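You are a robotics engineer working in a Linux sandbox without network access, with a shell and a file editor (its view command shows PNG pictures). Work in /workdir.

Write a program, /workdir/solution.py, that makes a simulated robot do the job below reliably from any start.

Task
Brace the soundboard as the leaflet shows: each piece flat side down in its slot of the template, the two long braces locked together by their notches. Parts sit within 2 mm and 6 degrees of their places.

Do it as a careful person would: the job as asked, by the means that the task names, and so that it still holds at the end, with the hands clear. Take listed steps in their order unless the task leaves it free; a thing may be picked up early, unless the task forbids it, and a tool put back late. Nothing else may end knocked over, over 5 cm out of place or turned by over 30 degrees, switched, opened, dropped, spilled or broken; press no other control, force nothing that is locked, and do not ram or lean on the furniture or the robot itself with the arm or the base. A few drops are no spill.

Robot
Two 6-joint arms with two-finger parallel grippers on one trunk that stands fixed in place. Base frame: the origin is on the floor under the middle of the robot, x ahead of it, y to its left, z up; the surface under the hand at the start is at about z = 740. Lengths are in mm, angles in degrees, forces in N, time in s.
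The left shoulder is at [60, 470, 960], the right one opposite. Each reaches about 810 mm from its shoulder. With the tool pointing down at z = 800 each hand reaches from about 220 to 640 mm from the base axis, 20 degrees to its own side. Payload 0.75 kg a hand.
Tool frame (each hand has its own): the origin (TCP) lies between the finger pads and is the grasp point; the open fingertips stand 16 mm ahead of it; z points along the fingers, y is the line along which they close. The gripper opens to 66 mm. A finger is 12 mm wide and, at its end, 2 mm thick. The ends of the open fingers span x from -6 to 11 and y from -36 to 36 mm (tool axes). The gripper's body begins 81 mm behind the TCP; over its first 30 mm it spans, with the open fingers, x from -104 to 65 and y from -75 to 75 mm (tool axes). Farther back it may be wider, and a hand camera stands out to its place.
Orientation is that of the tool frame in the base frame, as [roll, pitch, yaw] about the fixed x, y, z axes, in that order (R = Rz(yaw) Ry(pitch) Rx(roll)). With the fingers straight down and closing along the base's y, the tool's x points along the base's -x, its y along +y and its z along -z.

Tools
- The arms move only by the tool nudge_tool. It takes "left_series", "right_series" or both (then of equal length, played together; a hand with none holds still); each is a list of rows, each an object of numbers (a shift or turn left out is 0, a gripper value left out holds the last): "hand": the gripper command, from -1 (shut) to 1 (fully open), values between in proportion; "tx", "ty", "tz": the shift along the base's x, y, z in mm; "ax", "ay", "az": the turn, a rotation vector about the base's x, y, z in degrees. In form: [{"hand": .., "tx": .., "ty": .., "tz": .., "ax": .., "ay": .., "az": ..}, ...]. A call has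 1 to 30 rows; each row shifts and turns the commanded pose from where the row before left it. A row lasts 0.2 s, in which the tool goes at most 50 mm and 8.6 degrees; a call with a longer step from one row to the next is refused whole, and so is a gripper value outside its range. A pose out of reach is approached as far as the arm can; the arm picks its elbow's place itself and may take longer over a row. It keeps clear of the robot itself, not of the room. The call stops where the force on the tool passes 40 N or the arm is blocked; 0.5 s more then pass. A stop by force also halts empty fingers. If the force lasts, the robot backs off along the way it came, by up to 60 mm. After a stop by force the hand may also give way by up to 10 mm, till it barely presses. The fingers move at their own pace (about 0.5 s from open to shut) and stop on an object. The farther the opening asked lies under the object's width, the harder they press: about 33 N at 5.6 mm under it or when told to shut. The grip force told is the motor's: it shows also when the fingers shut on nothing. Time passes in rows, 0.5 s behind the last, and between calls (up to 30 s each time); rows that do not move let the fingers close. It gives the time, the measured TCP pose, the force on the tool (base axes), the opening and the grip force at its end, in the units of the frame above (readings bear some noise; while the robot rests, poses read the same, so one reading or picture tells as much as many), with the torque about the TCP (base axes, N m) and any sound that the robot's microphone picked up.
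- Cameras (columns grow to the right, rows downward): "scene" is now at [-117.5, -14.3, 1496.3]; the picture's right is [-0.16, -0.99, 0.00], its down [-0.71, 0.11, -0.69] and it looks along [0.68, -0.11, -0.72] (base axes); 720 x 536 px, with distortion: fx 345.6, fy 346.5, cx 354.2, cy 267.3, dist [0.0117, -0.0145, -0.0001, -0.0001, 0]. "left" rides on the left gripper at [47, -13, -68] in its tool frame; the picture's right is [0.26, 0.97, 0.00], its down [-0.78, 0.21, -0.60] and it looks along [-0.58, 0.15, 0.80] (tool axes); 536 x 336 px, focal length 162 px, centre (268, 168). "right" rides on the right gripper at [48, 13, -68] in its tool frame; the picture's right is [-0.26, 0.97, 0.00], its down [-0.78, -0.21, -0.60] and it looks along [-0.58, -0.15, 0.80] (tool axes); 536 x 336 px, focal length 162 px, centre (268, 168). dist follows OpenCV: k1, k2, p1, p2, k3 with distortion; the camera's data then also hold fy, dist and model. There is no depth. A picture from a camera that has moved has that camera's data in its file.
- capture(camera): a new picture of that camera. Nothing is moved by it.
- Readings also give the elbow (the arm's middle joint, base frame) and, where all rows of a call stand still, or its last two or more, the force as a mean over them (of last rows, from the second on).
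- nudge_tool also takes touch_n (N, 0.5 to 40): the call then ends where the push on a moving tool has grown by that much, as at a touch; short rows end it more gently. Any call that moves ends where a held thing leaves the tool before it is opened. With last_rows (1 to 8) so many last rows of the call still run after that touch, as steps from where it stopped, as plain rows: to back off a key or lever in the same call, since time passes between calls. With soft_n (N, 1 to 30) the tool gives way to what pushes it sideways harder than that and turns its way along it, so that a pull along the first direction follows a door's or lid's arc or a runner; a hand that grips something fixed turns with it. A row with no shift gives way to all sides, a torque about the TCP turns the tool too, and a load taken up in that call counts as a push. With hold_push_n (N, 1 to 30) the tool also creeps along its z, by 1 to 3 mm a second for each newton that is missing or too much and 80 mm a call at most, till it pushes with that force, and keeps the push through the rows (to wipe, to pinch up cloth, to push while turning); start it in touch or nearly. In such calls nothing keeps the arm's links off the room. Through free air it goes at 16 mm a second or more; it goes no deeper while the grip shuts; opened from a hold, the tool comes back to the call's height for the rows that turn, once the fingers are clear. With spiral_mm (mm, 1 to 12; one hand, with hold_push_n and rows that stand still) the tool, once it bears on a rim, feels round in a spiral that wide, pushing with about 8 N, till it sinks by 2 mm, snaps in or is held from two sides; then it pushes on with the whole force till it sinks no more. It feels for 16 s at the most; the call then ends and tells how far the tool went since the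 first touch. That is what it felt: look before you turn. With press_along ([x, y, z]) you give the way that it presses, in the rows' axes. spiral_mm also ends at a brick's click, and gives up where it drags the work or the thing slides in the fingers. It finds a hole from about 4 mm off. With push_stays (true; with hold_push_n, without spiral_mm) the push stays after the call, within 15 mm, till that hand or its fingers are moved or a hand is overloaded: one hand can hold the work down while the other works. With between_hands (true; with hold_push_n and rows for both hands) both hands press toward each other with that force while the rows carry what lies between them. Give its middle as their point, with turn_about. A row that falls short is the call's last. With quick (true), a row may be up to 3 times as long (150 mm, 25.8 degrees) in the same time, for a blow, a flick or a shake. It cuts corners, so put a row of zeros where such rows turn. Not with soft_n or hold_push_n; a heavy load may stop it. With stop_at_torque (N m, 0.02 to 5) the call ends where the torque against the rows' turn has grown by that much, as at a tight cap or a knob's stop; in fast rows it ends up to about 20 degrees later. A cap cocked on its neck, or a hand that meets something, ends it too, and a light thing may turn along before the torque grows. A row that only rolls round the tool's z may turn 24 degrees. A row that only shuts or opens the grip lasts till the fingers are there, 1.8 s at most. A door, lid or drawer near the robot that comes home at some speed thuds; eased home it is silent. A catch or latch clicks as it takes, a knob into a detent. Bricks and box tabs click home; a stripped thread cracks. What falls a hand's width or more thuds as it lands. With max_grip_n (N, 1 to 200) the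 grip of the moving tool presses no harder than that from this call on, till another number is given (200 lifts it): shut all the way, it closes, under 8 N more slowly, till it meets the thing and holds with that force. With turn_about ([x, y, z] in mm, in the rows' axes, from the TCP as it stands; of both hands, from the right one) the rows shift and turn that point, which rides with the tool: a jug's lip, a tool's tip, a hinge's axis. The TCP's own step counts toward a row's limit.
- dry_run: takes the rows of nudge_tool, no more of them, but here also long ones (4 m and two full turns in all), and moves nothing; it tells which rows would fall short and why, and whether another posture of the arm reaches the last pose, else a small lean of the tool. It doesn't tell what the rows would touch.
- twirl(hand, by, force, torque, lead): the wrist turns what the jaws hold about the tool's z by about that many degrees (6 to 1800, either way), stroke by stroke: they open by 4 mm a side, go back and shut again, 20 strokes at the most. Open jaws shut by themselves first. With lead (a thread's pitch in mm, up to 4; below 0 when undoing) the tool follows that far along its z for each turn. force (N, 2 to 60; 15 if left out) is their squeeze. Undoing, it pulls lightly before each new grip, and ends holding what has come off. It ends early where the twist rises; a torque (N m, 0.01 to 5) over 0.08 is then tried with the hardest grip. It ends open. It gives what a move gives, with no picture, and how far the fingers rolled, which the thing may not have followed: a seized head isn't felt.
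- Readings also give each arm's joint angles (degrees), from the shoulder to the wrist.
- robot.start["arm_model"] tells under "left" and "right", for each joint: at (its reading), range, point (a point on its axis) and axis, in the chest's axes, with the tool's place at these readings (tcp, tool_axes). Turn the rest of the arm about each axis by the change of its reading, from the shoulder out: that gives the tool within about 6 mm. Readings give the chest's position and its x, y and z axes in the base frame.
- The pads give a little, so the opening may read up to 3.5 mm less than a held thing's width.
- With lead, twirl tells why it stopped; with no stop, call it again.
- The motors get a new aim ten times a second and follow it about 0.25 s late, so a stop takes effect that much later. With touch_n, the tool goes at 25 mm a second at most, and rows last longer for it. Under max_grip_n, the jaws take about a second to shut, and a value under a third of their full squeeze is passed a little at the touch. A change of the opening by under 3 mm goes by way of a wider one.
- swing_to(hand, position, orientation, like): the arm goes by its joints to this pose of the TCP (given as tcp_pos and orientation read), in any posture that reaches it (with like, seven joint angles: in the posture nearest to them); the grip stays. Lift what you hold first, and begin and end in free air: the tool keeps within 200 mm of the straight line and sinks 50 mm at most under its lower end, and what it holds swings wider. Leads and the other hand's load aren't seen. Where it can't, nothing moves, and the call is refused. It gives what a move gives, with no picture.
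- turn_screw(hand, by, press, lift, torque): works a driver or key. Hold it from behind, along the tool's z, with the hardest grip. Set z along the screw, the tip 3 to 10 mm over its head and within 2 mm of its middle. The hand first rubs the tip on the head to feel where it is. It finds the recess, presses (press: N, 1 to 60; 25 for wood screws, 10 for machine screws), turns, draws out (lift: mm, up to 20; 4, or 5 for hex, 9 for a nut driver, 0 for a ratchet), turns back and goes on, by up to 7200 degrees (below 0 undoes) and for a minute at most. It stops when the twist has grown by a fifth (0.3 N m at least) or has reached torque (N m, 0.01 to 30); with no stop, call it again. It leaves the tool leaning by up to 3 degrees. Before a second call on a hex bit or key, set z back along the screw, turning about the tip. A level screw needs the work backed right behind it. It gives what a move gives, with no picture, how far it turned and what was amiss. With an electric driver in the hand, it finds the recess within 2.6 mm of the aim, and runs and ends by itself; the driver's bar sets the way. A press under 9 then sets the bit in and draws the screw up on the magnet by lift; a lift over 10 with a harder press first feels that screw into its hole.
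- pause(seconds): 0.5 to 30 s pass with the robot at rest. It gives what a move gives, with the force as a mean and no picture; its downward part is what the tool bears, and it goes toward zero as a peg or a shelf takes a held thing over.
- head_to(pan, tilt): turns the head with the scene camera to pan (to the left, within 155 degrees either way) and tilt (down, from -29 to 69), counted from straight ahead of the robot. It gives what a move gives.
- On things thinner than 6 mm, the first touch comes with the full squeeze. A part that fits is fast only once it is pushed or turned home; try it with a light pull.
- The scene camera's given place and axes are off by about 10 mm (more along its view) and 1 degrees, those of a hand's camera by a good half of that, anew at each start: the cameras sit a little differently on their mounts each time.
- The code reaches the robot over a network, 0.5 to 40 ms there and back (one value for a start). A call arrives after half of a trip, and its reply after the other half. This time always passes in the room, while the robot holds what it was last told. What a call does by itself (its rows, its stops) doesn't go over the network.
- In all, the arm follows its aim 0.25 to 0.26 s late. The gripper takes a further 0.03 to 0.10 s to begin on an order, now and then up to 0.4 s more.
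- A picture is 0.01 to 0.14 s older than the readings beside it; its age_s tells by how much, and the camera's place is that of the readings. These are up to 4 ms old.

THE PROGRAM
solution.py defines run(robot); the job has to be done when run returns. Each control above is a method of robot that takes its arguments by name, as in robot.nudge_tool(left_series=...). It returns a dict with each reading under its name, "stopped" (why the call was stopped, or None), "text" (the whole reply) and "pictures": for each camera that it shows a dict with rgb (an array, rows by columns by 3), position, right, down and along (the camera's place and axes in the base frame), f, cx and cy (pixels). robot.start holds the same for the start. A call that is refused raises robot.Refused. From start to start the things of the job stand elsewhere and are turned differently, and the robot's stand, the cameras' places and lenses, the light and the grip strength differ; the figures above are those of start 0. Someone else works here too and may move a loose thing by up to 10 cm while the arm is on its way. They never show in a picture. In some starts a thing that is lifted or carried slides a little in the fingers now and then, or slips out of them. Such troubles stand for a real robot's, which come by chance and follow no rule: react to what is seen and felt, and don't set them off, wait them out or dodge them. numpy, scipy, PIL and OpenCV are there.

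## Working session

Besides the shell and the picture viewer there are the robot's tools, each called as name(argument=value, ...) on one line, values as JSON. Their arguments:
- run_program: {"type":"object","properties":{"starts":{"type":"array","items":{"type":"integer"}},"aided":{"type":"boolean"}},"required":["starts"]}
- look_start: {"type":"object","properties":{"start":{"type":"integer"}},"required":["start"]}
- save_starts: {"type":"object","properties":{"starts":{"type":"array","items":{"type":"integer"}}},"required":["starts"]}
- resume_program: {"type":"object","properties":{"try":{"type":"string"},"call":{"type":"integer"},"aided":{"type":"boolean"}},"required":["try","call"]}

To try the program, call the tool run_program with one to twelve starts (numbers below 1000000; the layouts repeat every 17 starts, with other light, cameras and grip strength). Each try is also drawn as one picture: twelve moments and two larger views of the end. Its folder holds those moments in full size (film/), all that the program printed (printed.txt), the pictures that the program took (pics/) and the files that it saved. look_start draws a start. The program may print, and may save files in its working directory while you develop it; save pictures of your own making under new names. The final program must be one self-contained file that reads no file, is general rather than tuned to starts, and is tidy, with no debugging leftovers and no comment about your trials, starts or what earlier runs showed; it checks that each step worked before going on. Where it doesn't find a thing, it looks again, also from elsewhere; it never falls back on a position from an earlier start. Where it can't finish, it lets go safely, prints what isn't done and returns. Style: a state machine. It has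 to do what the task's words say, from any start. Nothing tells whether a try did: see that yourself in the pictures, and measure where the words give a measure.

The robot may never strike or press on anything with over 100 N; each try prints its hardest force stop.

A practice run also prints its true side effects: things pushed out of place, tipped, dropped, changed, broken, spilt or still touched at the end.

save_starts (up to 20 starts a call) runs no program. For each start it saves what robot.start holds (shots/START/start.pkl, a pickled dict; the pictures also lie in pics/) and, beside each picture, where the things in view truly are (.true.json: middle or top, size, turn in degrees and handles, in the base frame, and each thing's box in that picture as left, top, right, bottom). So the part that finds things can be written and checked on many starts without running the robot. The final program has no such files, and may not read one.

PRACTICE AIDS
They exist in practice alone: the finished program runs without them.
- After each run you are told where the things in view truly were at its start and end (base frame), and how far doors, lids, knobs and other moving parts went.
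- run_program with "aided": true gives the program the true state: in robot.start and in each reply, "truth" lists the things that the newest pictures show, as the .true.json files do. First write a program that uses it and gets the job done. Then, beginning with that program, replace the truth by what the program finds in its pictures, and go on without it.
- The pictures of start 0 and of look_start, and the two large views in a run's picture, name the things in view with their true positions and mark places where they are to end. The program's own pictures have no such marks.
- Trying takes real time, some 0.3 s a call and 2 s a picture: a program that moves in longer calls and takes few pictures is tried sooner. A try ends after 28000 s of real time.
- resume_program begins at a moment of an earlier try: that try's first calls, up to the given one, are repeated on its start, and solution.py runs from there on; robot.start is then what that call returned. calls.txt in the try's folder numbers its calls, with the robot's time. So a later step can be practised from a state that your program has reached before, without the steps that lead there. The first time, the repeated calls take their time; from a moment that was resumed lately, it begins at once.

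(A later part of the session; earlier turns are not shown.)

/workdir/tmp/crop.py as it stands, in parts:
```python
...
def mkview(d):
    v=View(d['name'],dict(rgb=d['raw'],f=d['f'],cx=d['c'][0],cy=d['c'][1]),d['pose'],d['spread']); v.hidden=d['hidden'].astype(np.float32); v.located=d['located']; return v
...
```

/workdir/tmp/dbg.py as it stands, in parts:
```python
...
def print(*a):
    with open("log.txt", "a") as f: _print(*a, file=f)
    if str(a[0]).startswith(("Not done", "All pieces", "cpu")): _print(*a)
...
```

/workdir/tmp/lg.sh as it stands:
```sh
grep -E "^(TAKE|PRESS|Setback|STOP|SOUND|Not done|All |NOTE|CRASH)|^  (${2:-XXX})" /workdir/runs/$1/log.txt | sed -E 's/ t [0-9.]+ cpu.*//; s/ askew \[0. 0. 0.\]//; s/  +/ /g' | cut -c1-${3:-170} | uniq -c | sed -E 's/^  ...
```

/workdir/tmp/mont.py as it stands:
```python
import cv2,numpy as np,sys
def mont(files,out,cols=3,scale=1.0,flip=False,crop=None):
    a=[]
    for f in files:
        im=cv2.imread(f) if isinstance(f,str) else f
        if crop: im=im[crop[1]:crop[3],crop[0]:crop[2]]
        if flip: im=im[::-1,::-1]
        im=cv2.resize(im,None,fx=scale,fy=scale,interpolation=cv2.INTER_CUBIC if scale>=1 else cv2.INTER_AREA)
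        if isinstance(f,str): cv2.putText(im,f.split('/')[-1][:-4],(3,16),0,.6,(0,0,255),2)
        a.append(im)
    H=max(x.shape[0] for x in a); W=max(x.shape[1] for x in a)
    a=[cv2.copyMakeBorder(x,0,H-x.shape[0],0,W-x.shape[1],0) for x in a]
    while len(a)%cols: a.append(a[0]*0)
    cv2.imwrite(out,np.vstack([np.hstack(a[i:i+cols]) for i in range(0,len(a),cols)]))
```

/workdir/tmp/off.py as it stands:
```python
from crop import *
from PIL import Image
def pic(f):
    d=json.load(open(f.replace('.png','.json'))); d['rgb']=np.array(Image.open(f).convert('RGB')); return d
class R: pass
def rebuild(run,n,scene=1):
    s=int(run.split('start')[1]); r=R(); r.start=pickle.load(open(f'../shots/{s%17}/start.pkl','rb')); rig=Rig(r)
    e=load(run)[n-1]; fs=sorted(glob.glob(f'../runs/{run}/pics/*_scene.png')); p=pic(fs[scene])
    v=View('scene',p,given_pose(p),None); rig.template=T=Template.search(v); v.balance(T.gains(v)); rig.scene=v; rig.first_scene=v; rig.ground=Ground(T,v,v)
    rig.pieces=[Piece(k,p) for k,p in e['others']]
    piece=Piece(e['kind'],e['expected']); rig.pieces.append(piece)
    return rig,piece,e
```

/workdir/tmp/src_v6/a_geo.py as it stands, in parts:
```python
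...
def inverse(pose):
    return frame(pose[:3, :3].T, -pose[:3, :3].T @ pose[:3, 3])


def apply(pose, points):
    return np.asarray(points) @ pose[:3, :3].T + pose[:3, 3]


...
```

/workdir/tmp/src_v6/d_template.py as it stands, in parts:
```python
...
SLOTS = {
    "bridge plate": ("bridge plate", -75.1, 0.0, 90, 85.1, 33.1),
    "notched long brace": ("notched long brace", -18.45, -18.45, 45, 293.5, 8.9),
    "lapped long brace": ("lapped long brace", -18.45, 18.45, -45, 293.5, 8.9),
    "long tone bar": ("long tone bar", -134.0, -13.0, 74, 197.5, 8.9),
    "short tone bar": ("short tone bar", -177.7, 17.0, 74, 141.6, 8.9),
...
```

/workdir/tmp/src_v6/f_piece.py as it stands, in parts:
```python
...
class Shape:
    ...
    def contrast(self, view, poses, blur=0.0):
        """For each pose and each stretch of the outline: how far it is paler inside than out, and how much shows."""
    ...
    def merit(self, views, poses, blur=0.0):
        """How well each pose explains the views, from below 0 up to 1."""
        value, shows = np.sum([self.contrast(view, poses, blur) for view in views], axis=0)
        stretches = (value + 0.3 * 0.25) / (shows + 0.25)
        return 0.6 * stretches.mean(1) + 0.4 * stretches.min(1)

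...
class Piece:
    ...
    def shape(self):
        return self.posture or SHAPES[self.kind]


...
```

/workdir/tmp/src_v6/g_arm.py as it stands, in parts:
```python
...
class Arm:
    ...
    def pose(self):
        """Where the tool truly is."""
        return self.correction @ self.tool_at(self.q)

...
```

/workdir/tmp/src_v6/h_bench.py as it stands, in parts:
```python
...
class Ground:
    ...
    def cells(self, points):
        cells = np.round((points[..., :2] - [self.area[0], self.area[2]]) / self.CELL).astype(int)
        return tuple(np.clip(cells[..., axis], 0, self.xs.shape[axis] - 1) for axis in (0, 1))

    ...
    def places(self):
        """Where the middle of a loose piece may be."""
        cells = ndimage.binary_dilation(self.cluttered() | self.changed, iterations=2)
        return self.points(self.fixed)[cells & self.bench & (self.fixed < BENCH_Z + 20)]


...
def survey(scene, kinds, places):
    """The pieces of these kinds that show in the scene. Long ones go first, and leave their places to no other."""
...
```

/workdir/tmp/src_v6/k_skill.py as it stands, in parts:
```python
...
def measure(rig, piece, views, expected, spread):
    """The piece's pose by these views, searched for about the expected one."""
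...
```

```bash
cd /workdir; head -40 runs/022_start142/log.txt | cut -c1-220; echo; cat tmp/crop.py; cat tmp/dev.py
```

```text
  fit001 bridge plate [-0.21  0.18 -0.33  0.47 -0.12  0.09] sd [0.13 0.11 0.14 0.43 0.12 0.09] hits [105, 104, 104] [116, 116, 116] share 0.90 strain 5 [1, 1, 1]
  fit002 bridge plate [-0.21 -0.09 -0.6  -0.85 -0.02  0.18] sd [0.13 0.11 0.14 0.43 0.12 0.09] hits [105, 104, 104] [116, 116, 116] share 0.90 strain 5 [1, 1, 1]
  fit003 bridge plate [-0.29  0.27  0.11  4.24 -0.22  0.22] sd [0.13 0.11 0.14 0.43 0.12 0.09] hits [105, 104, 104] [116, 116, 116] share 0.90 strain 6 [1, 1, 1]
  fit004 bridge plate [-3.03  5.18 -8.52 -1.81  8.46 -6.94] sd [0.23 0.2  0.2  0.62 0.21 0.16] hits [73, 2, 61] [116, 116, 112] share 0.40 strain 16 [1, 1, 1]
  fit005 bridge plate [-0.01 -0.08 -0.06 -1.07  0.03 -0.01] sd [0.09 0.09 0.11 0.29 0.08 0.07] hits [104, 104, 104, 105] [116, 116, 116, 116] share 0.90 strain 6 [1, 1, 1, 1]
Setback: the bridge plate isn't where it should be
  fit006 bridge plate [-0.38  0.1  -0.55  0.66  0.04  0.27] sd [0.13 0.11 0.14 0.42 0.12 0.09] hits [105, 104, 104] [116, 116, 116] share 0.90 strain 5 [1, 1, 1]
  fit007 bridge plate [-0.17 -0.08 -0.76 -0.38  0.22  0.3 ] sd [0.12 0.11 0.14 0.42 0.12 0.09] hits [105, 104, 104] [116, 116, 116] share 0.90 strain 5 [1, 1, 1]
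  fit008 bridge plate [-1.58  0.21  0.27  5.58 -1.16  0.65] sd [0.13 0.11 0.14 0.43 0.12 0.09] hits [105, 104, 104] [116, 116, 116] share 0.90 strain 5 [1, 1, 1]
  fit009 bridge plate [-4.25  5.66 -8.67 -0.92  8.45 -6.75] sd [0.21 0.19 0.18 0.61 0.21 0.16] hits [73, 4, 62] [116, 116, 112] share 0.40 strain 17 [1, 1, 1]
  fit010 bridge plate [-0.05 -0.07 -0.04 -1.2   0.07 -0.03] sd [0.09 0.09 0.11 0.3  0.08 0.07] hits [104, 104, 104, 105] [116, 116, 116, 116] share 0.90 strain 5 [1, 1, 1, 1]
Setback: the bridge plate isn't where it should be
  fit011 bridge plate [-0.23  0.08 -0.41  0.35  0.14  0.16] sd [0.12 0.11 0.14 0.42 0.12 0.09] hits [105, 104, 104] [116, 116, 116] share 0.90 strain 5 [1, 1, 1]
  fit012 bridge plate [-0.07 -0.09 -0.62 -0.51  0.16  0.16] sd [0.12 0.11 0.14 0.42 0.12 0.09] hits [105, 104, 104] [116, 116, 116] share 0.90 strain 5 [1, 1, 1]
  fit013 bridge plate [-1.03  0.3   0.12  3.49 -0.85  0.88] sd [0.12 0.11 0.14 0.42 0.12 0.09] hits [105, 104, 104] [116, 116, 116] share 0.90 strain 5 [1, 1, 1]
  fit014 bridge plate [-3.88  5.33 -8.67 -2.06  8.24 -6.88] sd [0.2  0.19 0.18 0.63 0.21 0.16] hits [73, 4, 61] [116, 116, 112] share 0.40 strain 17 [1, 1, 1]
  fit015 bridge plate [-0.03 -0.07 -0.05 -1.09  0.11 -0.05] sd [0.09 0.09 0.11 0.29 0.08 0.07] hits [105, 104, 104, 104] [116, 116, 116, 116] share 0.90 strain 5 [1, 1, 1, 1]
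Setback: the bridge plate isn't where it should be
  fit016 bridge plate [-0.41  0.16 -0.28  0.86 -0.1   0.05] sd [0.12 0.11 0.14 0.43 0.12 0.09] hits [105, 104, 104] [116, 116, 116] share 0.90 strain 6 [1, 1, 1]
  fit017 bridge plate [-0.29 -0.13 -0.63  0.09 -0.13  0.34] sd [0.12 0.11 0.14 0.43 0.12 0.09] hits [105, 104, 104] [116, 116, 116] share 0.90 strain 6 [1, 1, 1]
  fit018 bridge plate [-2.2   3.84 -7.26 22.99 -6.58 -3.4 ] sd [0.12 0.11 0.14 0.43 0.12 0.09] hits [105, 104, 104] [116, 116, 116] share 0.90 strain 20 [1, 1, 1]
  fit019 bridge plate [-3.5   5.45 -8.82 -1.73  8.71 -6.94] sd [0.21 0.2  0.18 0.62 0.21 0.16] hits [73, 4, 63] [116, 116, 114] share 0.40 strain 21 [1, 1, 1]
  fit020 bridge plate [-0.05 -0.07 -0.04 -1.15  0.13 -0.06] sd [0.09 0.09 0.11 0.3  0.08 0.07] hits [105, 104, 104, 106] [116, 116, 116, 116] share 0.90 strain 6 [1, 1, 1, 1]
Setback: the bridge plate isn't where it should be
  fit021 bridge plate [-0.26  0.08 -0.37  0.35 -0.15  0.12] sd [0.13 0.11 0.14 0.42 0.12 0.09] hits [104, 105, 104] [116, 116, 116] share 0.90 strain 5 [1, 1, 1]
  fit022 bridge plate [-0.72  0.5   0.31  4.95 -0.37  0.08] sd [0.13 0.11 0.14 0.43 0.12 0.09] hits [104, 105, 104] [116, 116, 116] share 0.90 strain 5 [1, 1, 1]
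  fit023 bridge plate [-0.02 -0.55 -1.8  -6.39  0.1  -0.12] sd [0.13 0.11 0.14 0.42 0.12 0.09] hits [103, 105, 104] [116, 116, 116] share 0.90 strain 6 [1, 1, 1]
  fit024 bridge plate [-4.05  5.38 -8.4  -2.01  8.64 -6.82] sd [0.21 0.19 0.18 0.62 0.21 0.16] hits [72, 4, 62] [116, 116, 113] share 0.40 strain 16 [1, 1, 1]
  fit025 bridge plate [ 0.02 -0.07 -0.05 -1.09 -0.02  0.01] sd [0.09 0.09 0.11 0.29 0.08 0.07] hits [103, 105, 104, 105] [116, 116, 116, 116] share 0.90 strain 4 [1, 1, 1, 1]
Setback: the bridge plate isn't where it should be
  fit026 bridge plate [-0.27  0.27 -0.44  0.15  0.31  0.3 ] sd [0.13 0.11 0.14 0.43 0.12 0.09] hits [104, 104, 104] [116, 116, 116] share 0.90 strain 5 [1, 1, 1]
  fit027 bridge plate [-0.06 -0.28 -0.8  -0.94  0.38  0.23] sd [0.13 0.11 0.14 0.43 0.12 0.09] hits [104, 104, 104] [116, 116, 116] share 0.90 strain 5 [1, 1, 1]
  fit028 bridge plate [-1.86 -0.28 -0.84  1.46 -3.3  -0.19] sd [0.13 0.11 0.14 0.43 0.12 0.09] hits [104, 104, 104] [116, 116, 116] share 0.90 strain 5 [1, 1, 1]
  fit029 bridge plate [-3.02  5.37 -8.46 -0.82  8.53 -6.88] sd [0.22 0.2  0.19 0.65 0.21 0.16] hits [73, 3, 62] [116, 114, 113] share 0.40 strain 15 [1, 1, 1]
  fit030 bridge plate [-0.04 -0.08 -0.08 -1.1   0.06 -0.03] sd [0.09 0.09 0.11 0.3  0.08 0.07] hits [104, 103, 104, 105] [116, 116, 116, 116] share 0.90 strain 5 [1, 1, 1, 1]
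Setback: the bridge plate isn't where it should be
  fit031 bridge plate [-0.31  0.13 -0.22  0.49 -0.16  0.35] sd [0.13 0.11 0.14 0.43 0.12 0.09] hits [105, 105, 104] [116, 116, 116] share 0.90 strain 6 [1, 1, 1]
  fit032 bridge plate [ 0.13 -0.14 -0.46 -0.69  0.08  0.28] sd [0.13 0.11 0.14 0.43 0.12 0.09] hits [105, 105, 104] [116, 116, 116] share 0.90 strain 6 [1, 1, 1]
  fit033 bridge plate [-2.51  3.49 -7.19 21.55 -5.96 -3.3 ] sd [0.13 0.11 0.14 0.43 0.12 0.09] hits [105, 105, 104] [116, 116, 116] share 0.90 strain 19 [1, 1, 1]
  fit034 bridge plate [-3.02  4.39 -7.94 -4.89  8.05 -7.09] sd [0.21 0.2  0.19 0.64 0.21 0.16] hits [71, 3, 63] [116, 114, 110] share 0.40 strain 12 [1, 1, 1]

from dev import *
from mont import mont
def mkview(d):
    v=View(d['name'],dict(rgb=d['raw'],f=d['f'],cx=d['c'][0],cy=d['c'][1]),d['pose'],d['spread']); v.hidden=d['hidden'].astype(np.float32); v.located=d['located']; return v
def load(run): return pickle.load(open(f'/workdir/runs/{run}/log.pkl','rb'))
def show(e,fit=None,k=5,w=75,h=50,dots=True):
    V=[mkview(d) for d in e['views']]; sh=SHAPES[e['kind']]
    fit=fit or Fit(sh,V,e['expected'],e['expected'],e['spread']); out=[]
    for v in fit.views:
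        px=v.project(apply(fit.pose,sh.points)); c=np.clip(np.median(px,0),[w,h],v.size-[w,h]).astype(int); o=c-[w,h]
        im=cv2.resize(np.uint8(v.raw[o[1]:o[1]+2*h,o[0]:o[0]+2*w,::-1]),None,fx=k,fy=k,interpolation=cv2.INTER_CUBIC)
        if dots:
          for p in (px-o)*k: cv2.circle(im,(int(p[0]),int(p[1])),1,(255,0,0),-1)
        out.append(im[::-1,::-1].copy())
    return out
if __name__=='__main__':
    L=load(sys.argv[1]); mont(sum([show(L[int(i)-1]) for i in sys.argv[2:]],[]),'v.png',cols=2)
import glob,pickle,sys,time,json
exec(''.join(open(f).read() for f in sorted(glob.glob('/workdir/src/*.py'))))
np.set_printoptions(suppress=True,linewidth=170,precision=2)
def read(r,h): return frame(Rotation.from_euler('xyz',r[h+'_orientation'],degrees=True).as_matrix(),r[h+'_tcp_pos'])
def blackmask(v):
    g=blurred(v.raw,1); m=((g.max(2)<48)&(g[...,0]<1.2*g[...,1]+1)&(g[...,1]<1.2*g[...,0]+1)).astype(np.uint8)
    m=cv2.morphologyEx(m,cv2.MORPH_OPEN,np.ones((5,5))); return cv2.dilate(m,np.ones((5,5))).astype(np.float32)
```

```bash
cd /workdir; cat src/c_view.py; sed -n 1,60p src/d_template.py
```

```text
# ----------------------------------------------------------------------------
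# Pictures, and fitting a pose to edges in them
# ----------------------------------------------------------------------------

def given_pose(picture):
    axes = np.array([picture["right"], picture["down"], picture["along"]], float).T
    return frame(Rotation.from_matrix(axes).as_matrix(), picture["position"])


def sample(image, pixels):
    """The image's values at any array of (column, row) places."""
    places = (pixels - 0.5).astype(np.float32).reshape(-1, 1, 2)
    parts = [cv2.remap(image, places[i:i + 30000], None, cv2.INTER_LINEAR, borderMode=cv2.BORDER_REPLICATE)
             for i in range(0, len(places), 30000)]
    shape = pixels.shape[:-1] + image.shape[2:]
    return np.concatenate(parts).reshape(shape) if parts else np.zeros(shape, np.float32)


def blurred(image, sigma):
    return cv2.GaussianBlur(image.astype(np.float32), (0, 0), sigma)


def lattice(area, cell):
    return np.meshgrid(np.arange(area[0], area[1], cell), np.arange(area[2], area[3], cell), indexing="ij")


def ramp(values, low, high):
    return np.clip((values - low) / (high - low), 0, 1)


class Camera:
    """A lens at a pose. The robot hides some of its pixels, and pieces cover some more."""

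    def __init__(self, picture, pose):
        self.pose = pose
        self.focal = np.array([picture["f"], picture.get("fy", picture["f"])])
        self.centre = np.array([picture["cx"], picture["cy"]])
        self.dist = np.array(picture.get("dist", np.zeros(5)), float)
        self.size = np.array(np.shape(picture["rgb"])[1::-1])
        self.hidden = self.covered = np.zeros(self.size[::-1], np.float32)

    @property
    def eye(self):
        return self.pose[:3, 3]

    def lens(self, local):
        flat = local[..., :2] / np.maximum(local[..., 2:], 1e-3)
        if self.dist.any():
            r2 = np.minimum((flat ** 2).sum(-1, keepdims=True), 2.5)
            flat = flat * (1 + r2 * (self.dist[0] + r2 * (self.dist[1] + r2 * self.dist[4])))
        return np.clip(flat * self.focal + self.centre, -5000, 5000)

    def project(self, points, pose=None):
        return self.lens(apply(inverse(self.pose if pose is None else pose), points))

    def sees(self, pixels):
        return ((pixels > 3) & (pixels < self.size - 3)).all(-1) & (sample(self.hidden, pixels) < 0.3)

    def normals(self, points, tangents, across):
        """Pixels of edge points, the edges' normals there, and pixels per mm along across."""
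        pixels = self.project(points)
        along = unit(self.project(points + 0.05 * tangents) - pixels)
        normals = np.stack([along[:, 1], -along[:, 0]], -1)
        scale = ((self.project(points + 0.05 * across) - pixels) * normals).sum(1) / 0.05
        return pixels, normals * np.where(scale < 0, -1, 1)[:, None], abs(scale)

    def slopes(self, points, normals, pose):
        """How far points move along their normals in the picture for a step of a pose that carries them."""
        pixels = self.project(points)
        pull = np.stack([((self.project(points + 0.01 * axis) - pixels) * normals).sum(1) / 0.01
                         for axis in np.eye(3)], -1)
        return np.c_[pull @ pose[:3, :3], DEG * np.cross(points - pose[:3, 3], pull) @ pose[:3, :3]]


class View(Camera):
    """A picture, with how sure its camera's pose is."""

    def __init__(self, name, picture, pose, spread, gains=(1, 1, 1)):
        super().__init__(picture, pose)
        self.name, self.spread, self.located = name, spread, False
        self.raw = np.asarray(picture["rgb"], np.float32)[..., :3]
        self.balance(gains)

    def balance(self, gains):
        self.rgb = blurred(self.raw * np.array(gains, np.float32), 0.6)
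        self.blurs = {}

    def layers(self, blur):
        """For each pixel: how pale it is, how much like fresh wood, and whether the robot leaves it free."""
        if blur not in self.blurs:
            red, green, blue = (blurred(self.rgb, blur) if blur else self.rgb).transpose(2, 0, 1) + 5
            woody = ramp(red / green, 0.85, 1.0) * ramp(red / green, 1.62, 1.42) * ramp(blue / red, 0.9, 0.78)
            seen = np.pad(1 - self.hidden[2:-2, 2:-2], 2)
            self.blurs[blur] = np.dstack([np.log(green + blue), woody, seen]).astype(np.float32)
        return self.blurs[blur]


def strongest_step(rise, places, reach):
    """The place and height of the best peak in each row of rise; near ones are preferred."""
    rows = np.arange(len(rise))
    peak = np.zeros(rise.shape, bool)
    peak[:, 1:-1] = (rise[:, 1:-1] >= rise[:, :-2]) & (rise[:, 1:-1] > rise[:, 2:])
    best = np.argmax(rise * peak * (1 - 0.4 * (places / reach) ** 2), 1)
    height = (rise * peak)[rows, best]
    weight = np.maximum(rise - 0.6 * height[:, None], 0) * (abs(places - places[best][:, None]) < 1.1)
    return (weight * places).sum(1) / np.maximum(weight.sum(1), 1e-6), height


def jacobian(function, x, step=1e-3):
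    value = function(x)
    return value, np.stack([(function(x + step * axis) - value) / step for axis in np.eye(len(x))], -1)


def robust_fit(misses, x, prior, noise, rounds=3):
    """Gauss-Newton on misses(x) with outliers damped; prior is the information of x about 0."""
    for _ in range(rounds):
        value, slope = jacobian(misses, x)
        weight = 1 / (1 + (value / noise) ** 2) ** 2 / noise ** 2
        information = (slope.T * weight) @ slope + prior
        x = x - np.linalg.solve(information, slope.T @ (weight * value) + prior @ x)
    return x, np.linalg.inv(information)


def anneal(score, spread, blurs, seed=0, count=400):
    """Search for the step with the best score(steps, blur), from wide to narrow."""
    random = np.random.default_rng(seed)
    mean, scatter = np.zeros(len(spread)), spread
    information = np.linalg.inv(spread)
    for blur in blurs:
        steps = random.multivariate_normal(mean, scatter, count, method="eigh")
        steps[0] = mean
        merit = score(steps, blur) - 0.002 * np.einsum("ni,ij,nj->n", steps, information, steps)
        best = steps[np.argsort(-merit)[:count // 12]]
        mean, scatter = best.mean(0), 0.9 * np.cov(best.T) + 0.3 * scatter
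    return mean


def spread_of(*sigmas):
    return np.diag(np.array(sigmas, float) ** 2)


# ----------------------------------------------------------------------------
# The template. Its frame lies on the floor of the slots where the long braces
# cross; x runs to the neck.
# ----------------------------------------------------------------------------

BENCH_Z = 740.0
BOARD_Z = 752.0
FLOOR_Z = 755.0
SLOT_DEPTH, SLOT_PLAY = 2.8, 0.5
BOARD_BOX = (-258.0, 208.0, -165.0, 165.0)
NOTCH_AT = 26.0
SOUND_HOLE = (70.0, 43.85)
OUTLINE = (202.0, 203.2, 201.4, 191.7, 172.3, 147.2, 119.7, 98.2, 95.0,
           108.1, 134.6, 164.7, 188.3, 204.0, 213.6, 216.4, 214.8, 213.4)
OUTLINE_ANGLES = (0, 13.21, 22.97, 31.17, 38.35, 45.28, 53.32, 66.88, 83.93,
                  99.46, 111.34, 120.0, 127.98, 136.2, 144.96, 155.11, 168.48, 180)

# name: kind of piece, x, y, turn, length, width; in the leaflet's order
SLOTS = {
    "bridge plate": ("bridge plate", -75.1, 0.0, 90, 85.1, 33.1),
    "notched long brace": ("notched long brace", -18.45, -18.45, 45, 293.5, 8.9),
    "lapped long brace": ("lapped long brace", -18.45, 18.45, -45, 293.5, 8.9),
    "long tone bar": ("long tone bar", -134.0, -13.0, 74, 197.5, 8.9),
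    "short tone bar": ("short tone bar", -177.7, 17.0, 74, 141.6, 8.9),
    "far lower finger brace": ("finger brace", -11.0, 59.0, 45, 45.3, 7.9),
    "near lower finger brace": ("finger brace", -11.0, -59.0, -45, 45.3, 7.9),
    "far upper finger brace": ("finger brace", 93.0, 53.0, 0, 45.3, 7.9),
    "near upper finger brace": ("finger brace", 93.0, -53.0, 0, 45.3, 7.9),
    "flat neck brace": ("flat neck brace", 157.0, 0.0, 90, 121.1, 19.0),
    "thick cross bar": ("thick cross bar", 128.0, 0.0, 90, 171.3, 11.9),
}
ORANGE = np.array([160.0, 95.0, 55.0])


def slot_pose(name):
    return flat_pose(*SLOTS[name][1:3], 0, SLOTS[name][3])


def outline(count):
    """Points round the template's edge, and the outward normals there."""
    curve = CubicSpline(np.array(OUTLINE_ANGLES) * DEG, OUTLINE, bc_type="clamped")
    angle = np.linspace(-np.pi, np.pi, count, endpoint=False)
    radius, slope = curve(abs(angle))[:, None], (curve(abs(angle), 1) * np.sign(angle))[:, None]
    out = np.c_[np.cos(angle), np.sin(angle), 0 * angle]
    round_ = np.c_[-np.sin(angle), np.cos(angle), 0 * angle]
    return radius * out - [20, 0, 0], unit(radius * out - slope * round_)


def template_edges():
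    """Points where dark meets orange, the normals into the orange, its width, and the slots' names."""
    parts = [(*outline(360), 6.0, "")]
    angle = np.linspace(0, 2 * np.pi, 80, endpoint=False)
    ring = np.c_[np.cos(angle), np.sin(angle), 0 * angle]
    parts.append((ring * SOUND_HOLE[1] + [SOUND_HOLE[0], 0, 0], -ring, 4.0, ""))
    for name, (_, _, _, _, length, width) in SLOTS.items():
        pose = slot_pose(name)
        along = np.linspace(2.5 - length / 2, length / 2 - 2.5, int(length / 4))
        if "long brace" in name:
            along = along[abs(along - NOTCH_AT) > 8]
        across = np.linspace(2.5 - width / 2, width / 2 - 2.5, max(3, int(width / 3)))
```

```bash
cd /workdir/tmp; cat > t50.py <<'E'
from off import *
def feats(run,n):
    rig,piece,e=rebuild(run,n)
    V=[mkview(d) for d in e['views']]
    return rig,piece,e,V
rig,piece,e,V=feats('022_start142',1)
sh=piece.shape
fit=measure(rig,piece,V,e['expected'],e['spread'])
value,shows=np.sum([sh.contrast(v,fit.pose[None],0) for v in fit.views],axis=0)
print(fit.worth,(value+.075)/(shows+.25),sh.merit(fit.views,fit.pose[None]))
u=apply(fit.pose,sh.bulk[::2]); print(np.median(u[:,2]-rig.ground.floor[rig.ground.cells(u)]))
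E
python t50.py; grep -n "gains" ../src/d_template.py; sed -n 60,208p ../src/d_template.py | grep -n "def " ; python c2.py 022_start142:1 022_start148:1
```

```text
0.8778813161807211 [[0.9  0.9  0.87 0.84 0.54 0.52]] [0.66]
-4.290515960115101
198:    def gains(self, view):
199:        """The gains that give the slots' floor its known colour in this view."""
11:def orangeness(rgb):
19:    def __init__(self, pose):
26:    def search(cls, view):
53:    def sketch(yaw, cell, half):
56:        def fill(points, colour):
72:    def slot(self, name):
75:    def open_edges(self):
78:    def match(self, view, reach):
96:    def coarse_step(self, view, start, spread, seed):
103:        def score(steps, blur):
112:    def locate(self, view, attempts=3):
124:                def misses(x):
139:    def gains(self, view):
```

View /workdir/tmp/v.png

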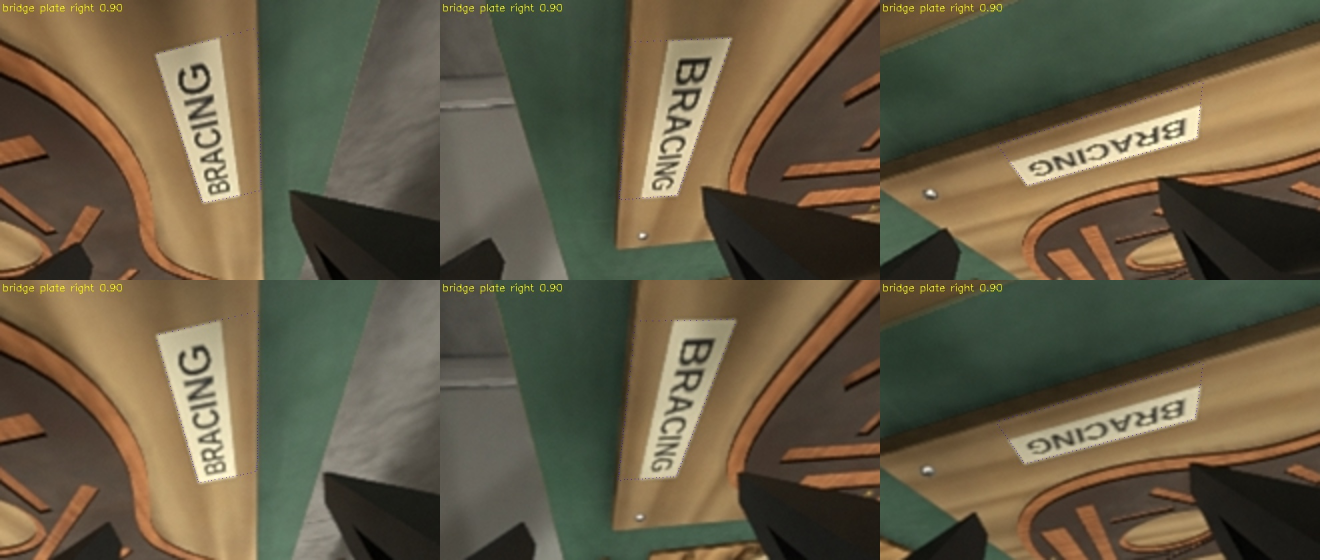

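```bash
cd /workdir/tmp
cat > t51.py <<'E'
from off import *
for run in ('022_start142','022_start148'):
    rig,piece,e=rebuild(run,1)
    kinds=[k for k,*_ in SLOTS.values()]
    for p in survey(rig.scene,kinds,rig.ground.places()):
        if p.kind=='bridge plate': print(run,p.pose[:3,3],(inverse(rig.template.pose)@p.pose)[:3,3],p.shape.merit([rig.scene],p.pose[None]))
    print((inverse(rig.template.pose)@e['expected'])[:3,3])
E
python t51.py; cat lean.py; for s in 136 137 138 139 140 142 143 145 146 148 150 151; do echo "== $s"; bash lg.sh 022_start$s XXX 150 | grep -E "^(Setback|PRESS|STOP|SOUND|Not|All)|finger.*lean -?[1-9]" | grep -v "bridge plate isn't where" | head -14; done
```

```text
022_start142 [ 399.92 -120.43  758.  ] [ 103.27 -159.22    3.  ] [0.65]
[ 104.82 -151.81   -7.1 ]
022_start148 [ 389.04 -112.71  758.  ] [ 103.16 -158.89    3.  ] [0.66]
[ 105.   -151.62   -6.82]
import re,glob,sys
for f in sorted(glob.glob(f'/workdir/runs/{sys.argv[1]}_start*/log.txt')):
    s=f.split('start')[1].split('/')[0]; out=s+' '; chk=''
    for l in open(f):
        v=lambda l,k=-1:[float(x) for x in re.findall(r'\[([^\]]*)\]',l)[k].split()]
        if 'CHECK' in l: a=v(l); chk=' C(%.1f,%.1f,%.1f r%.0f)'%tuple(a[:4]); continue
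        if chk and not l.startswith('  fit'): out+=chk; chk=''
        if l.startswith('NOTE'): out+=re.sub(r'np.float64|[\[\]()]|NOTE|ider|rag| ','',l.strip())
        elif l.startswith('TAKE'): out+='\n   T'+(re.search(r'-> far (\w)',l) or [0,'relay'])[1]+re.search(r'lean (\S+)\.?',l)[1].replace('.0','')+' tilt'+re.search(r'tilt (\d+)',l)[1]
        elif l.startswith('  seen'): a=v(l,0); out+=' se(%.1f,%.1f,%.1f)'%tuple(a[:3])
        elif l.startswith('  opened'): a=v(l,0); out+=' op(%.1f,%.1f)'%tuple(a[1:3])
        elif l.startswith('PRESS'): out+=' P'
        elif l.startswith('Setback'): out+=' X' if re.search("go in|seated",l) else ' ['+l[9:].strip().replace('the finger brace','')[:26]+']'
    print(out+chk)
== 136
Setback: the bridge plate isn't seated
TAKE finger brace [ 673.9 -405.8 740.3] yaw 129 tilt 0 right along 0 heading 180 pitch 20 h 7.2 open 20 -> far lower finger brace lean -13.5 call 321
All pieces are in their slots.
== 137
All pieces are in their slots.
== 138
TAKE finger brace [ 611.6 -481.9 740.3] yaw 146 tilt 0 right along 0 heading 180 pitch 10 h 6.4 open 20 -> far lower finger brace lean -13.5 call 284
All pieces are in their slots.
== 139
Setback: the bridge plate isn't seated
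TAKE finger brace [ 645.9 -419.2 739.5] yaw 147 tilt 0 right along 0 heading 180 pitch 10 h 6.4 open 20 -> far lower finger brace lean -13.5 call 329
Setback: the finger brace isn't where it should be
All pieces are in their slots.
== 140
TAKE finger brace [ 574.9 -413.8 740. ] yaw 139 tilt 0 right along 0 heading 180 pitch 10 h 6.4 open 20 -> far lower finger brace lean -13.5 call 287
All pieces are in their slots.
== 142
TAKE finger brace [ 639.4 -490.4 740. ] yaw 74 tilt 0 right along 0 heading 0 pitch 20 h 7.2 open 20 -> far upper finger brace lean -13.5 call 896
Setback: the finger brace didn't go in
Setback: the finger brace isn't seated
PRESS finger brace right [-8.8 0. 11. ] [-1.65 0.14 1.3 0.13 3.69 0.42] call 1008
All pieces are in their slots.
== 143
All pieces are in their slots.
== 145
TAKE finger brace [ 646.1 -403.8 739.8] yaw 143 tilt 0 right along 0 heading 180 pitch 10 h 6.4 open 20 -> far lower finger brace lean -13.5 call 278
All pieces are in their slots.
== 146
TAKE finger brace [ 533.8 -391.9 740. ] yaw 133 tilt 0 right along 0 heading 180 pitch 10 h 6.4 open 20 -> far lower finger brace lean -13.5 call 317
Setback: the finger brace isn't where it should be
All pieces are in their slots.
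== 148
Setback: the bridge plate isn't to be found
STOP 390 nudge_tool stopped in row 12 (left hand): the held thing left the tool; the commanded pose is now the [([33.8, 34.7, 0.0, 95.5, -19.1, 33.5, 
Setback: the left arm stopped in row 12 (left hand): the held thing left the tool; the commanded pose is now the measured one
Setback: the notched long brace isn't where it should be
Not done: notched long brace, lapped long brace, long tone bar, short tone bar, far lower finger brace, near lower finger brace, far upper finger brac
== 150
TAKE finger brace [ 624.6 -347. 739.8] yaw 172 tilt 0 right along 0 heading 180 pitch 10 h 6.4 open 20 -> far lower finger brace lean -29.0 call 324
Setback: the finger brace isn't seated
PRESS finger brace right [ 2.33 0. 11. ] [ -0.95 -1.5 0.78 -21.44 -0.8 0.48] call 372
TAKE finger brace [ 684.4 -384.5 740.1] yaw 17 tilt 0 right along 0 heading 0 pitch 20 h 7.2 open 20 -> far upper finger brace lean -13.5 call 435
All pieces are in their slots.
== 151
Setback: the short tone bar isn't where it should be
TAKE finger brace [ 626.8 -421.9 740.1] yaw 108 tilt 0 right along 0 heading 180 pitch 10 h 6.4 open 20 -> far lower finger brace lean -29.0 call 329
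Setback: the finger brace didn't go in
Setback: the finger brace isn't seated
PRESS finger brace right [ 0.18 0. 11. ] [ 0.72 -1.37 0.74 -22.28 -0.09 0.17] call 393
TAKE finger brace [ 613.8 -500.1 740.1] yaw 14 tilt 0 right along 0 heading 0 pitch 10 h 6.4 open 20 -> far upper finger brace lean -13.5 call 457
Setback: the finger brace isn't seated
STOP 506 nudge_tool stopped in row 3 (right hand): the held thing left the tool; the commanded pose is now the [([1.7, -26.0, 0.0, 117.8, 1.6, 88.7, 5
Setback: the right arm stopped in row 3 (right hand): the held thing left the tool; the commanded pose is now the measured one
TAKE finger brace [357.2 18. 740.2] yaw 92 tilt 1 right along 0 heading 0 pitch 20 h 7.2 open 20 -> far upper finger brace lean -13.5 call 600
TAKE finger brace [ 359.5 -107.4 740.3] yaw 91 tilt 1 right along 0 heading 0 pitch 0 h 5.5 open 20 -> far upper finger brace lean 13.5 call 649
Setback: the finger brace isn't where it should be
Setback: the finger brace didn't go in
Setback: the finger brace isn't where it should be
```

```bash
cd /workdir/tmp; grep -n "TAKE finger" ../runs/022_start151/log.txt | cut -c1-60; awk '/far upper finger brace lean -13.5 call 457/{f=1} f{print; n++} n>34{exit}' ../runs/022_start151/log.txt | sed -E 's/ +/ /g; s/ sd \[[^]]*\]//' | cut -c1-170
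```

```text
110:TAKE finger brace [ 626.8 -421.9  740.1] yaw 108 tilt 0 
154:TAKE finger brace [ 681.4 -327.8  740.1] yaw 179 tilt 0 
172:TAKE finger brace [ 613.8 -500.1  740.1] yaw 14 tilt 0 r
192:TAKE finger brace [ 605.  -154.8  757.2] yaw 91 tilt 47 
270:TAKE finger brace [547.1  64.9 758.8] yaw 165 tilt 18 le
276:TAKE finger brace [357.2  18.  740.2] yaw 92 tilt 1 righ
292:TAKE finger brace [ 359.5 -107.4  740.3] yaw 91 tilt 1 r
334:TAKE finger brace [ 689.3 -375.9  740. ] yaw 75 tilt 0 r
TAKE finger brace [ 613.8 -500.1 740.1] yaw 14 tilt 0 right along 0 heading 0 pitch 10 h 6.4 open 20 askew [0. 0. 0.] -> far upper finger brace lean -13.5 call 457 t 982.
 fit074 finger brace [ 0.15 -0.13 -0.01 0.05 0.02 -0.02] hits [58, 58] [58, 58] share 1.00 strain 1 [0, 0]
 grasp [-0.28 0.2 -1.24 0.11 -0.11 -0.35] F [-4.3 0.3 2.8] open 20.4 call 463
 fit075 finger brace [-0.29 0.02 0.21 0.29 -1.74 -0.24] hits [17] [20] share 0.85 strain 1 [1]
 hover [ -2.07 -1.52 7.79 -13.59 3.79 -0.25] F [-10.7 -7. 0.9] open 5.7 call 469
 landed [ -4.03 -0.86 1.26 -13.17 4.21 -0.47] F [-9.5 -5.5 8. ] open 5.7 call 470
 slid 4.5 [ -4.19 0.04 1.21 -12.96 4.32 -0.73] F [-1. -4.4 6.1] open 5.7 call 474
 slid 11.0 [ -1.13 -0.42 -0.06 -13.44 3.74 -1.04] F [ 2.6 -11.3 7. ] open 5.7 call 482
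 flat [ -0.09 -0.54 -0.47 -13.38 -0.17 0.22] F [3.4 0.9 9.2] open 5.7 call 483
 fit076 finger brace [ 1.2 -0.1 0.36 -0.03 0.64 0.1 ] hits [18] [18] share 1.00 strain 0 [1]
 fit077 finger brace [ 1.2 -0.1 0.36 -0.03 0.64 0.1 ] hits [18, 0] [18, 0] share 1.00 strain 0 [1, 0]
 seen [ 1.33 -0.64 -0.48 -13.42 0.55 0.22] F [3.4 0.9 9.2] open 5.7 call 485
 opened [ 1.58 0.02 -2.09 -13.02 0.65 0.18] F [-3.9 -2.6 5.9] open 11.9 call 487
 fit078 finger brace [ 1.15 -0.77 0.73 -13.29 0.29 0.36] hits [0, 28] [0, 58] share 0.48 strain 8 [0, 1]
 CHECK finger brace side 1.2 [-0.2 0.05 1.41 1.66] blur 1.70 share 0.48 2 [ 1.15 -0.77 0.73 -13.29 0.29 0.36]
 fit079 finger brace [ 0.85 -2.08 2.01 -46.05 0.1 0.01] hits [0, 54, 58] [0, 58, 58] share 0.97 strain 87 [0, 1, 1]
 CHECK finger brace side 3.2 [-0.55 -0.48 4.49 4.56] blur 0.39 share 0.97 3 [ 0.85 -2.08 2.01 -46.05 0.1 0.01]
 fit080 finger brace [ 0.83 -2.16 2.2 -46.51 -0.38 0.09] hits [0, 54, 58, 44] [0, 58, 58, 58] share 0.90 strain 92 [0, 1, 1, 1]
 CHECK finger brace side 3.3 [-0.46 -0.23 4.62 4.85] blur 0.31 share 0.90 4 [ 0.83 -2.16 2.2 -46.51 -0.38 0.09]
Setback: the finger brace isn't seated
TAKE finger brace [ 605. -154.8 757.2] yaw 91 tilt 47 right along 0 heading 0 pitch 10 h 6.4 open 20 askew [-10. 0. 2.] -> far upper finger brace lean -13.5 call 497 t 10
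 fit081 finger brace [ 0.02 -0.32 -0.03 -2.29 0.48 0.12] hits [0, 56, 58, 44, 38] [0, 58, 58, 58, 58] share 0.84 strain 2 [0, 1, 1, 1, 1]
 grasp [-1.74 -2.69 -2.72 0.33 -0.1 0.43] F [-8.5 -5.3 10.2] open 20.4 call 504
STOP 506 nudge_tool stopped in row 3 (right hand): the held thing left the tool; the commanded pose is now the [([1.7, -26.0, 0.0, 117.8, 1.6, 88.7, 5.3], [0.5, -0.1, 0.4
Setback: the right arm stopped in row 3 (right hand): the held thing left the tool; the commanded pose is now the measured one
 fit082 finger brace [ 0. -0. 0. 0. 0. 0.] hits [0, 0, 0] [0, 0, 0] share 0.00 strain 0 [1, 1, 1]
 fit083 finger brace [-0.33 -1.18 0.84 -4.9 -2.28 0.39] hits [6, 38, 37] [37, 58, 58] share 0.53 strain 7 [1, 1, 1]
 fit084 finger brace [-0.53 -1.6 0.83 -6.91 -3.38 0.23] hits [5, 38, 37] [37, 58, 58] share 0.52 strain 7 [1, 1, 1]
 fit085 finger brace [ -1.78 -5.12 -2.99 -28.35 1.96 -1.27] hits [6, 38, 37] [37, 58, 58] share 0.53 strain 20 [1, 1, 1]
 fit086 finger brace FALLEN [-0.34 -0.32 0.45 0.17 -0.23 -1.27] hits [12, 46, 49] [36, 58, 58] share 0.70 strain 2 [1, 1, 1]
 fit087 finger brace FALLEN [ -0.69 -2.74 -0.52 -16.01 -1.39 -0.06] hits [22, 46, 48] [36, 58, 58] share 0.76 strain 13 [1, 1, 1]
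 fit088 finger brace FALLEN [ 0.1 -0.81 -1.14 4.83 3.04 -2.17] hits [16, 28, 39] [36, 58, 58] share 0.55 strain 4 [1, 1, 1]
 fit089 finger brace FALLEN [ 2.76 1.74 -3.62 7.06 -2.8 -2.45] hits [12, 31, 36] [36, 58, 58] share 0.52 strain 3 [1, 1, 1]
 fit090 finger brace [ 0. 0. -0. 0. 0. 0.] hits [0, 0, 0] [0, 0, 0] share 0.00 strain 0 [1, 1, 1]
 fit091 finger brace [0. 0. 0. 0. 0. 0.] hits [0, 0, 0] [0, 0, 0] share 0.00 strain 0 [1, 1, 1]
```

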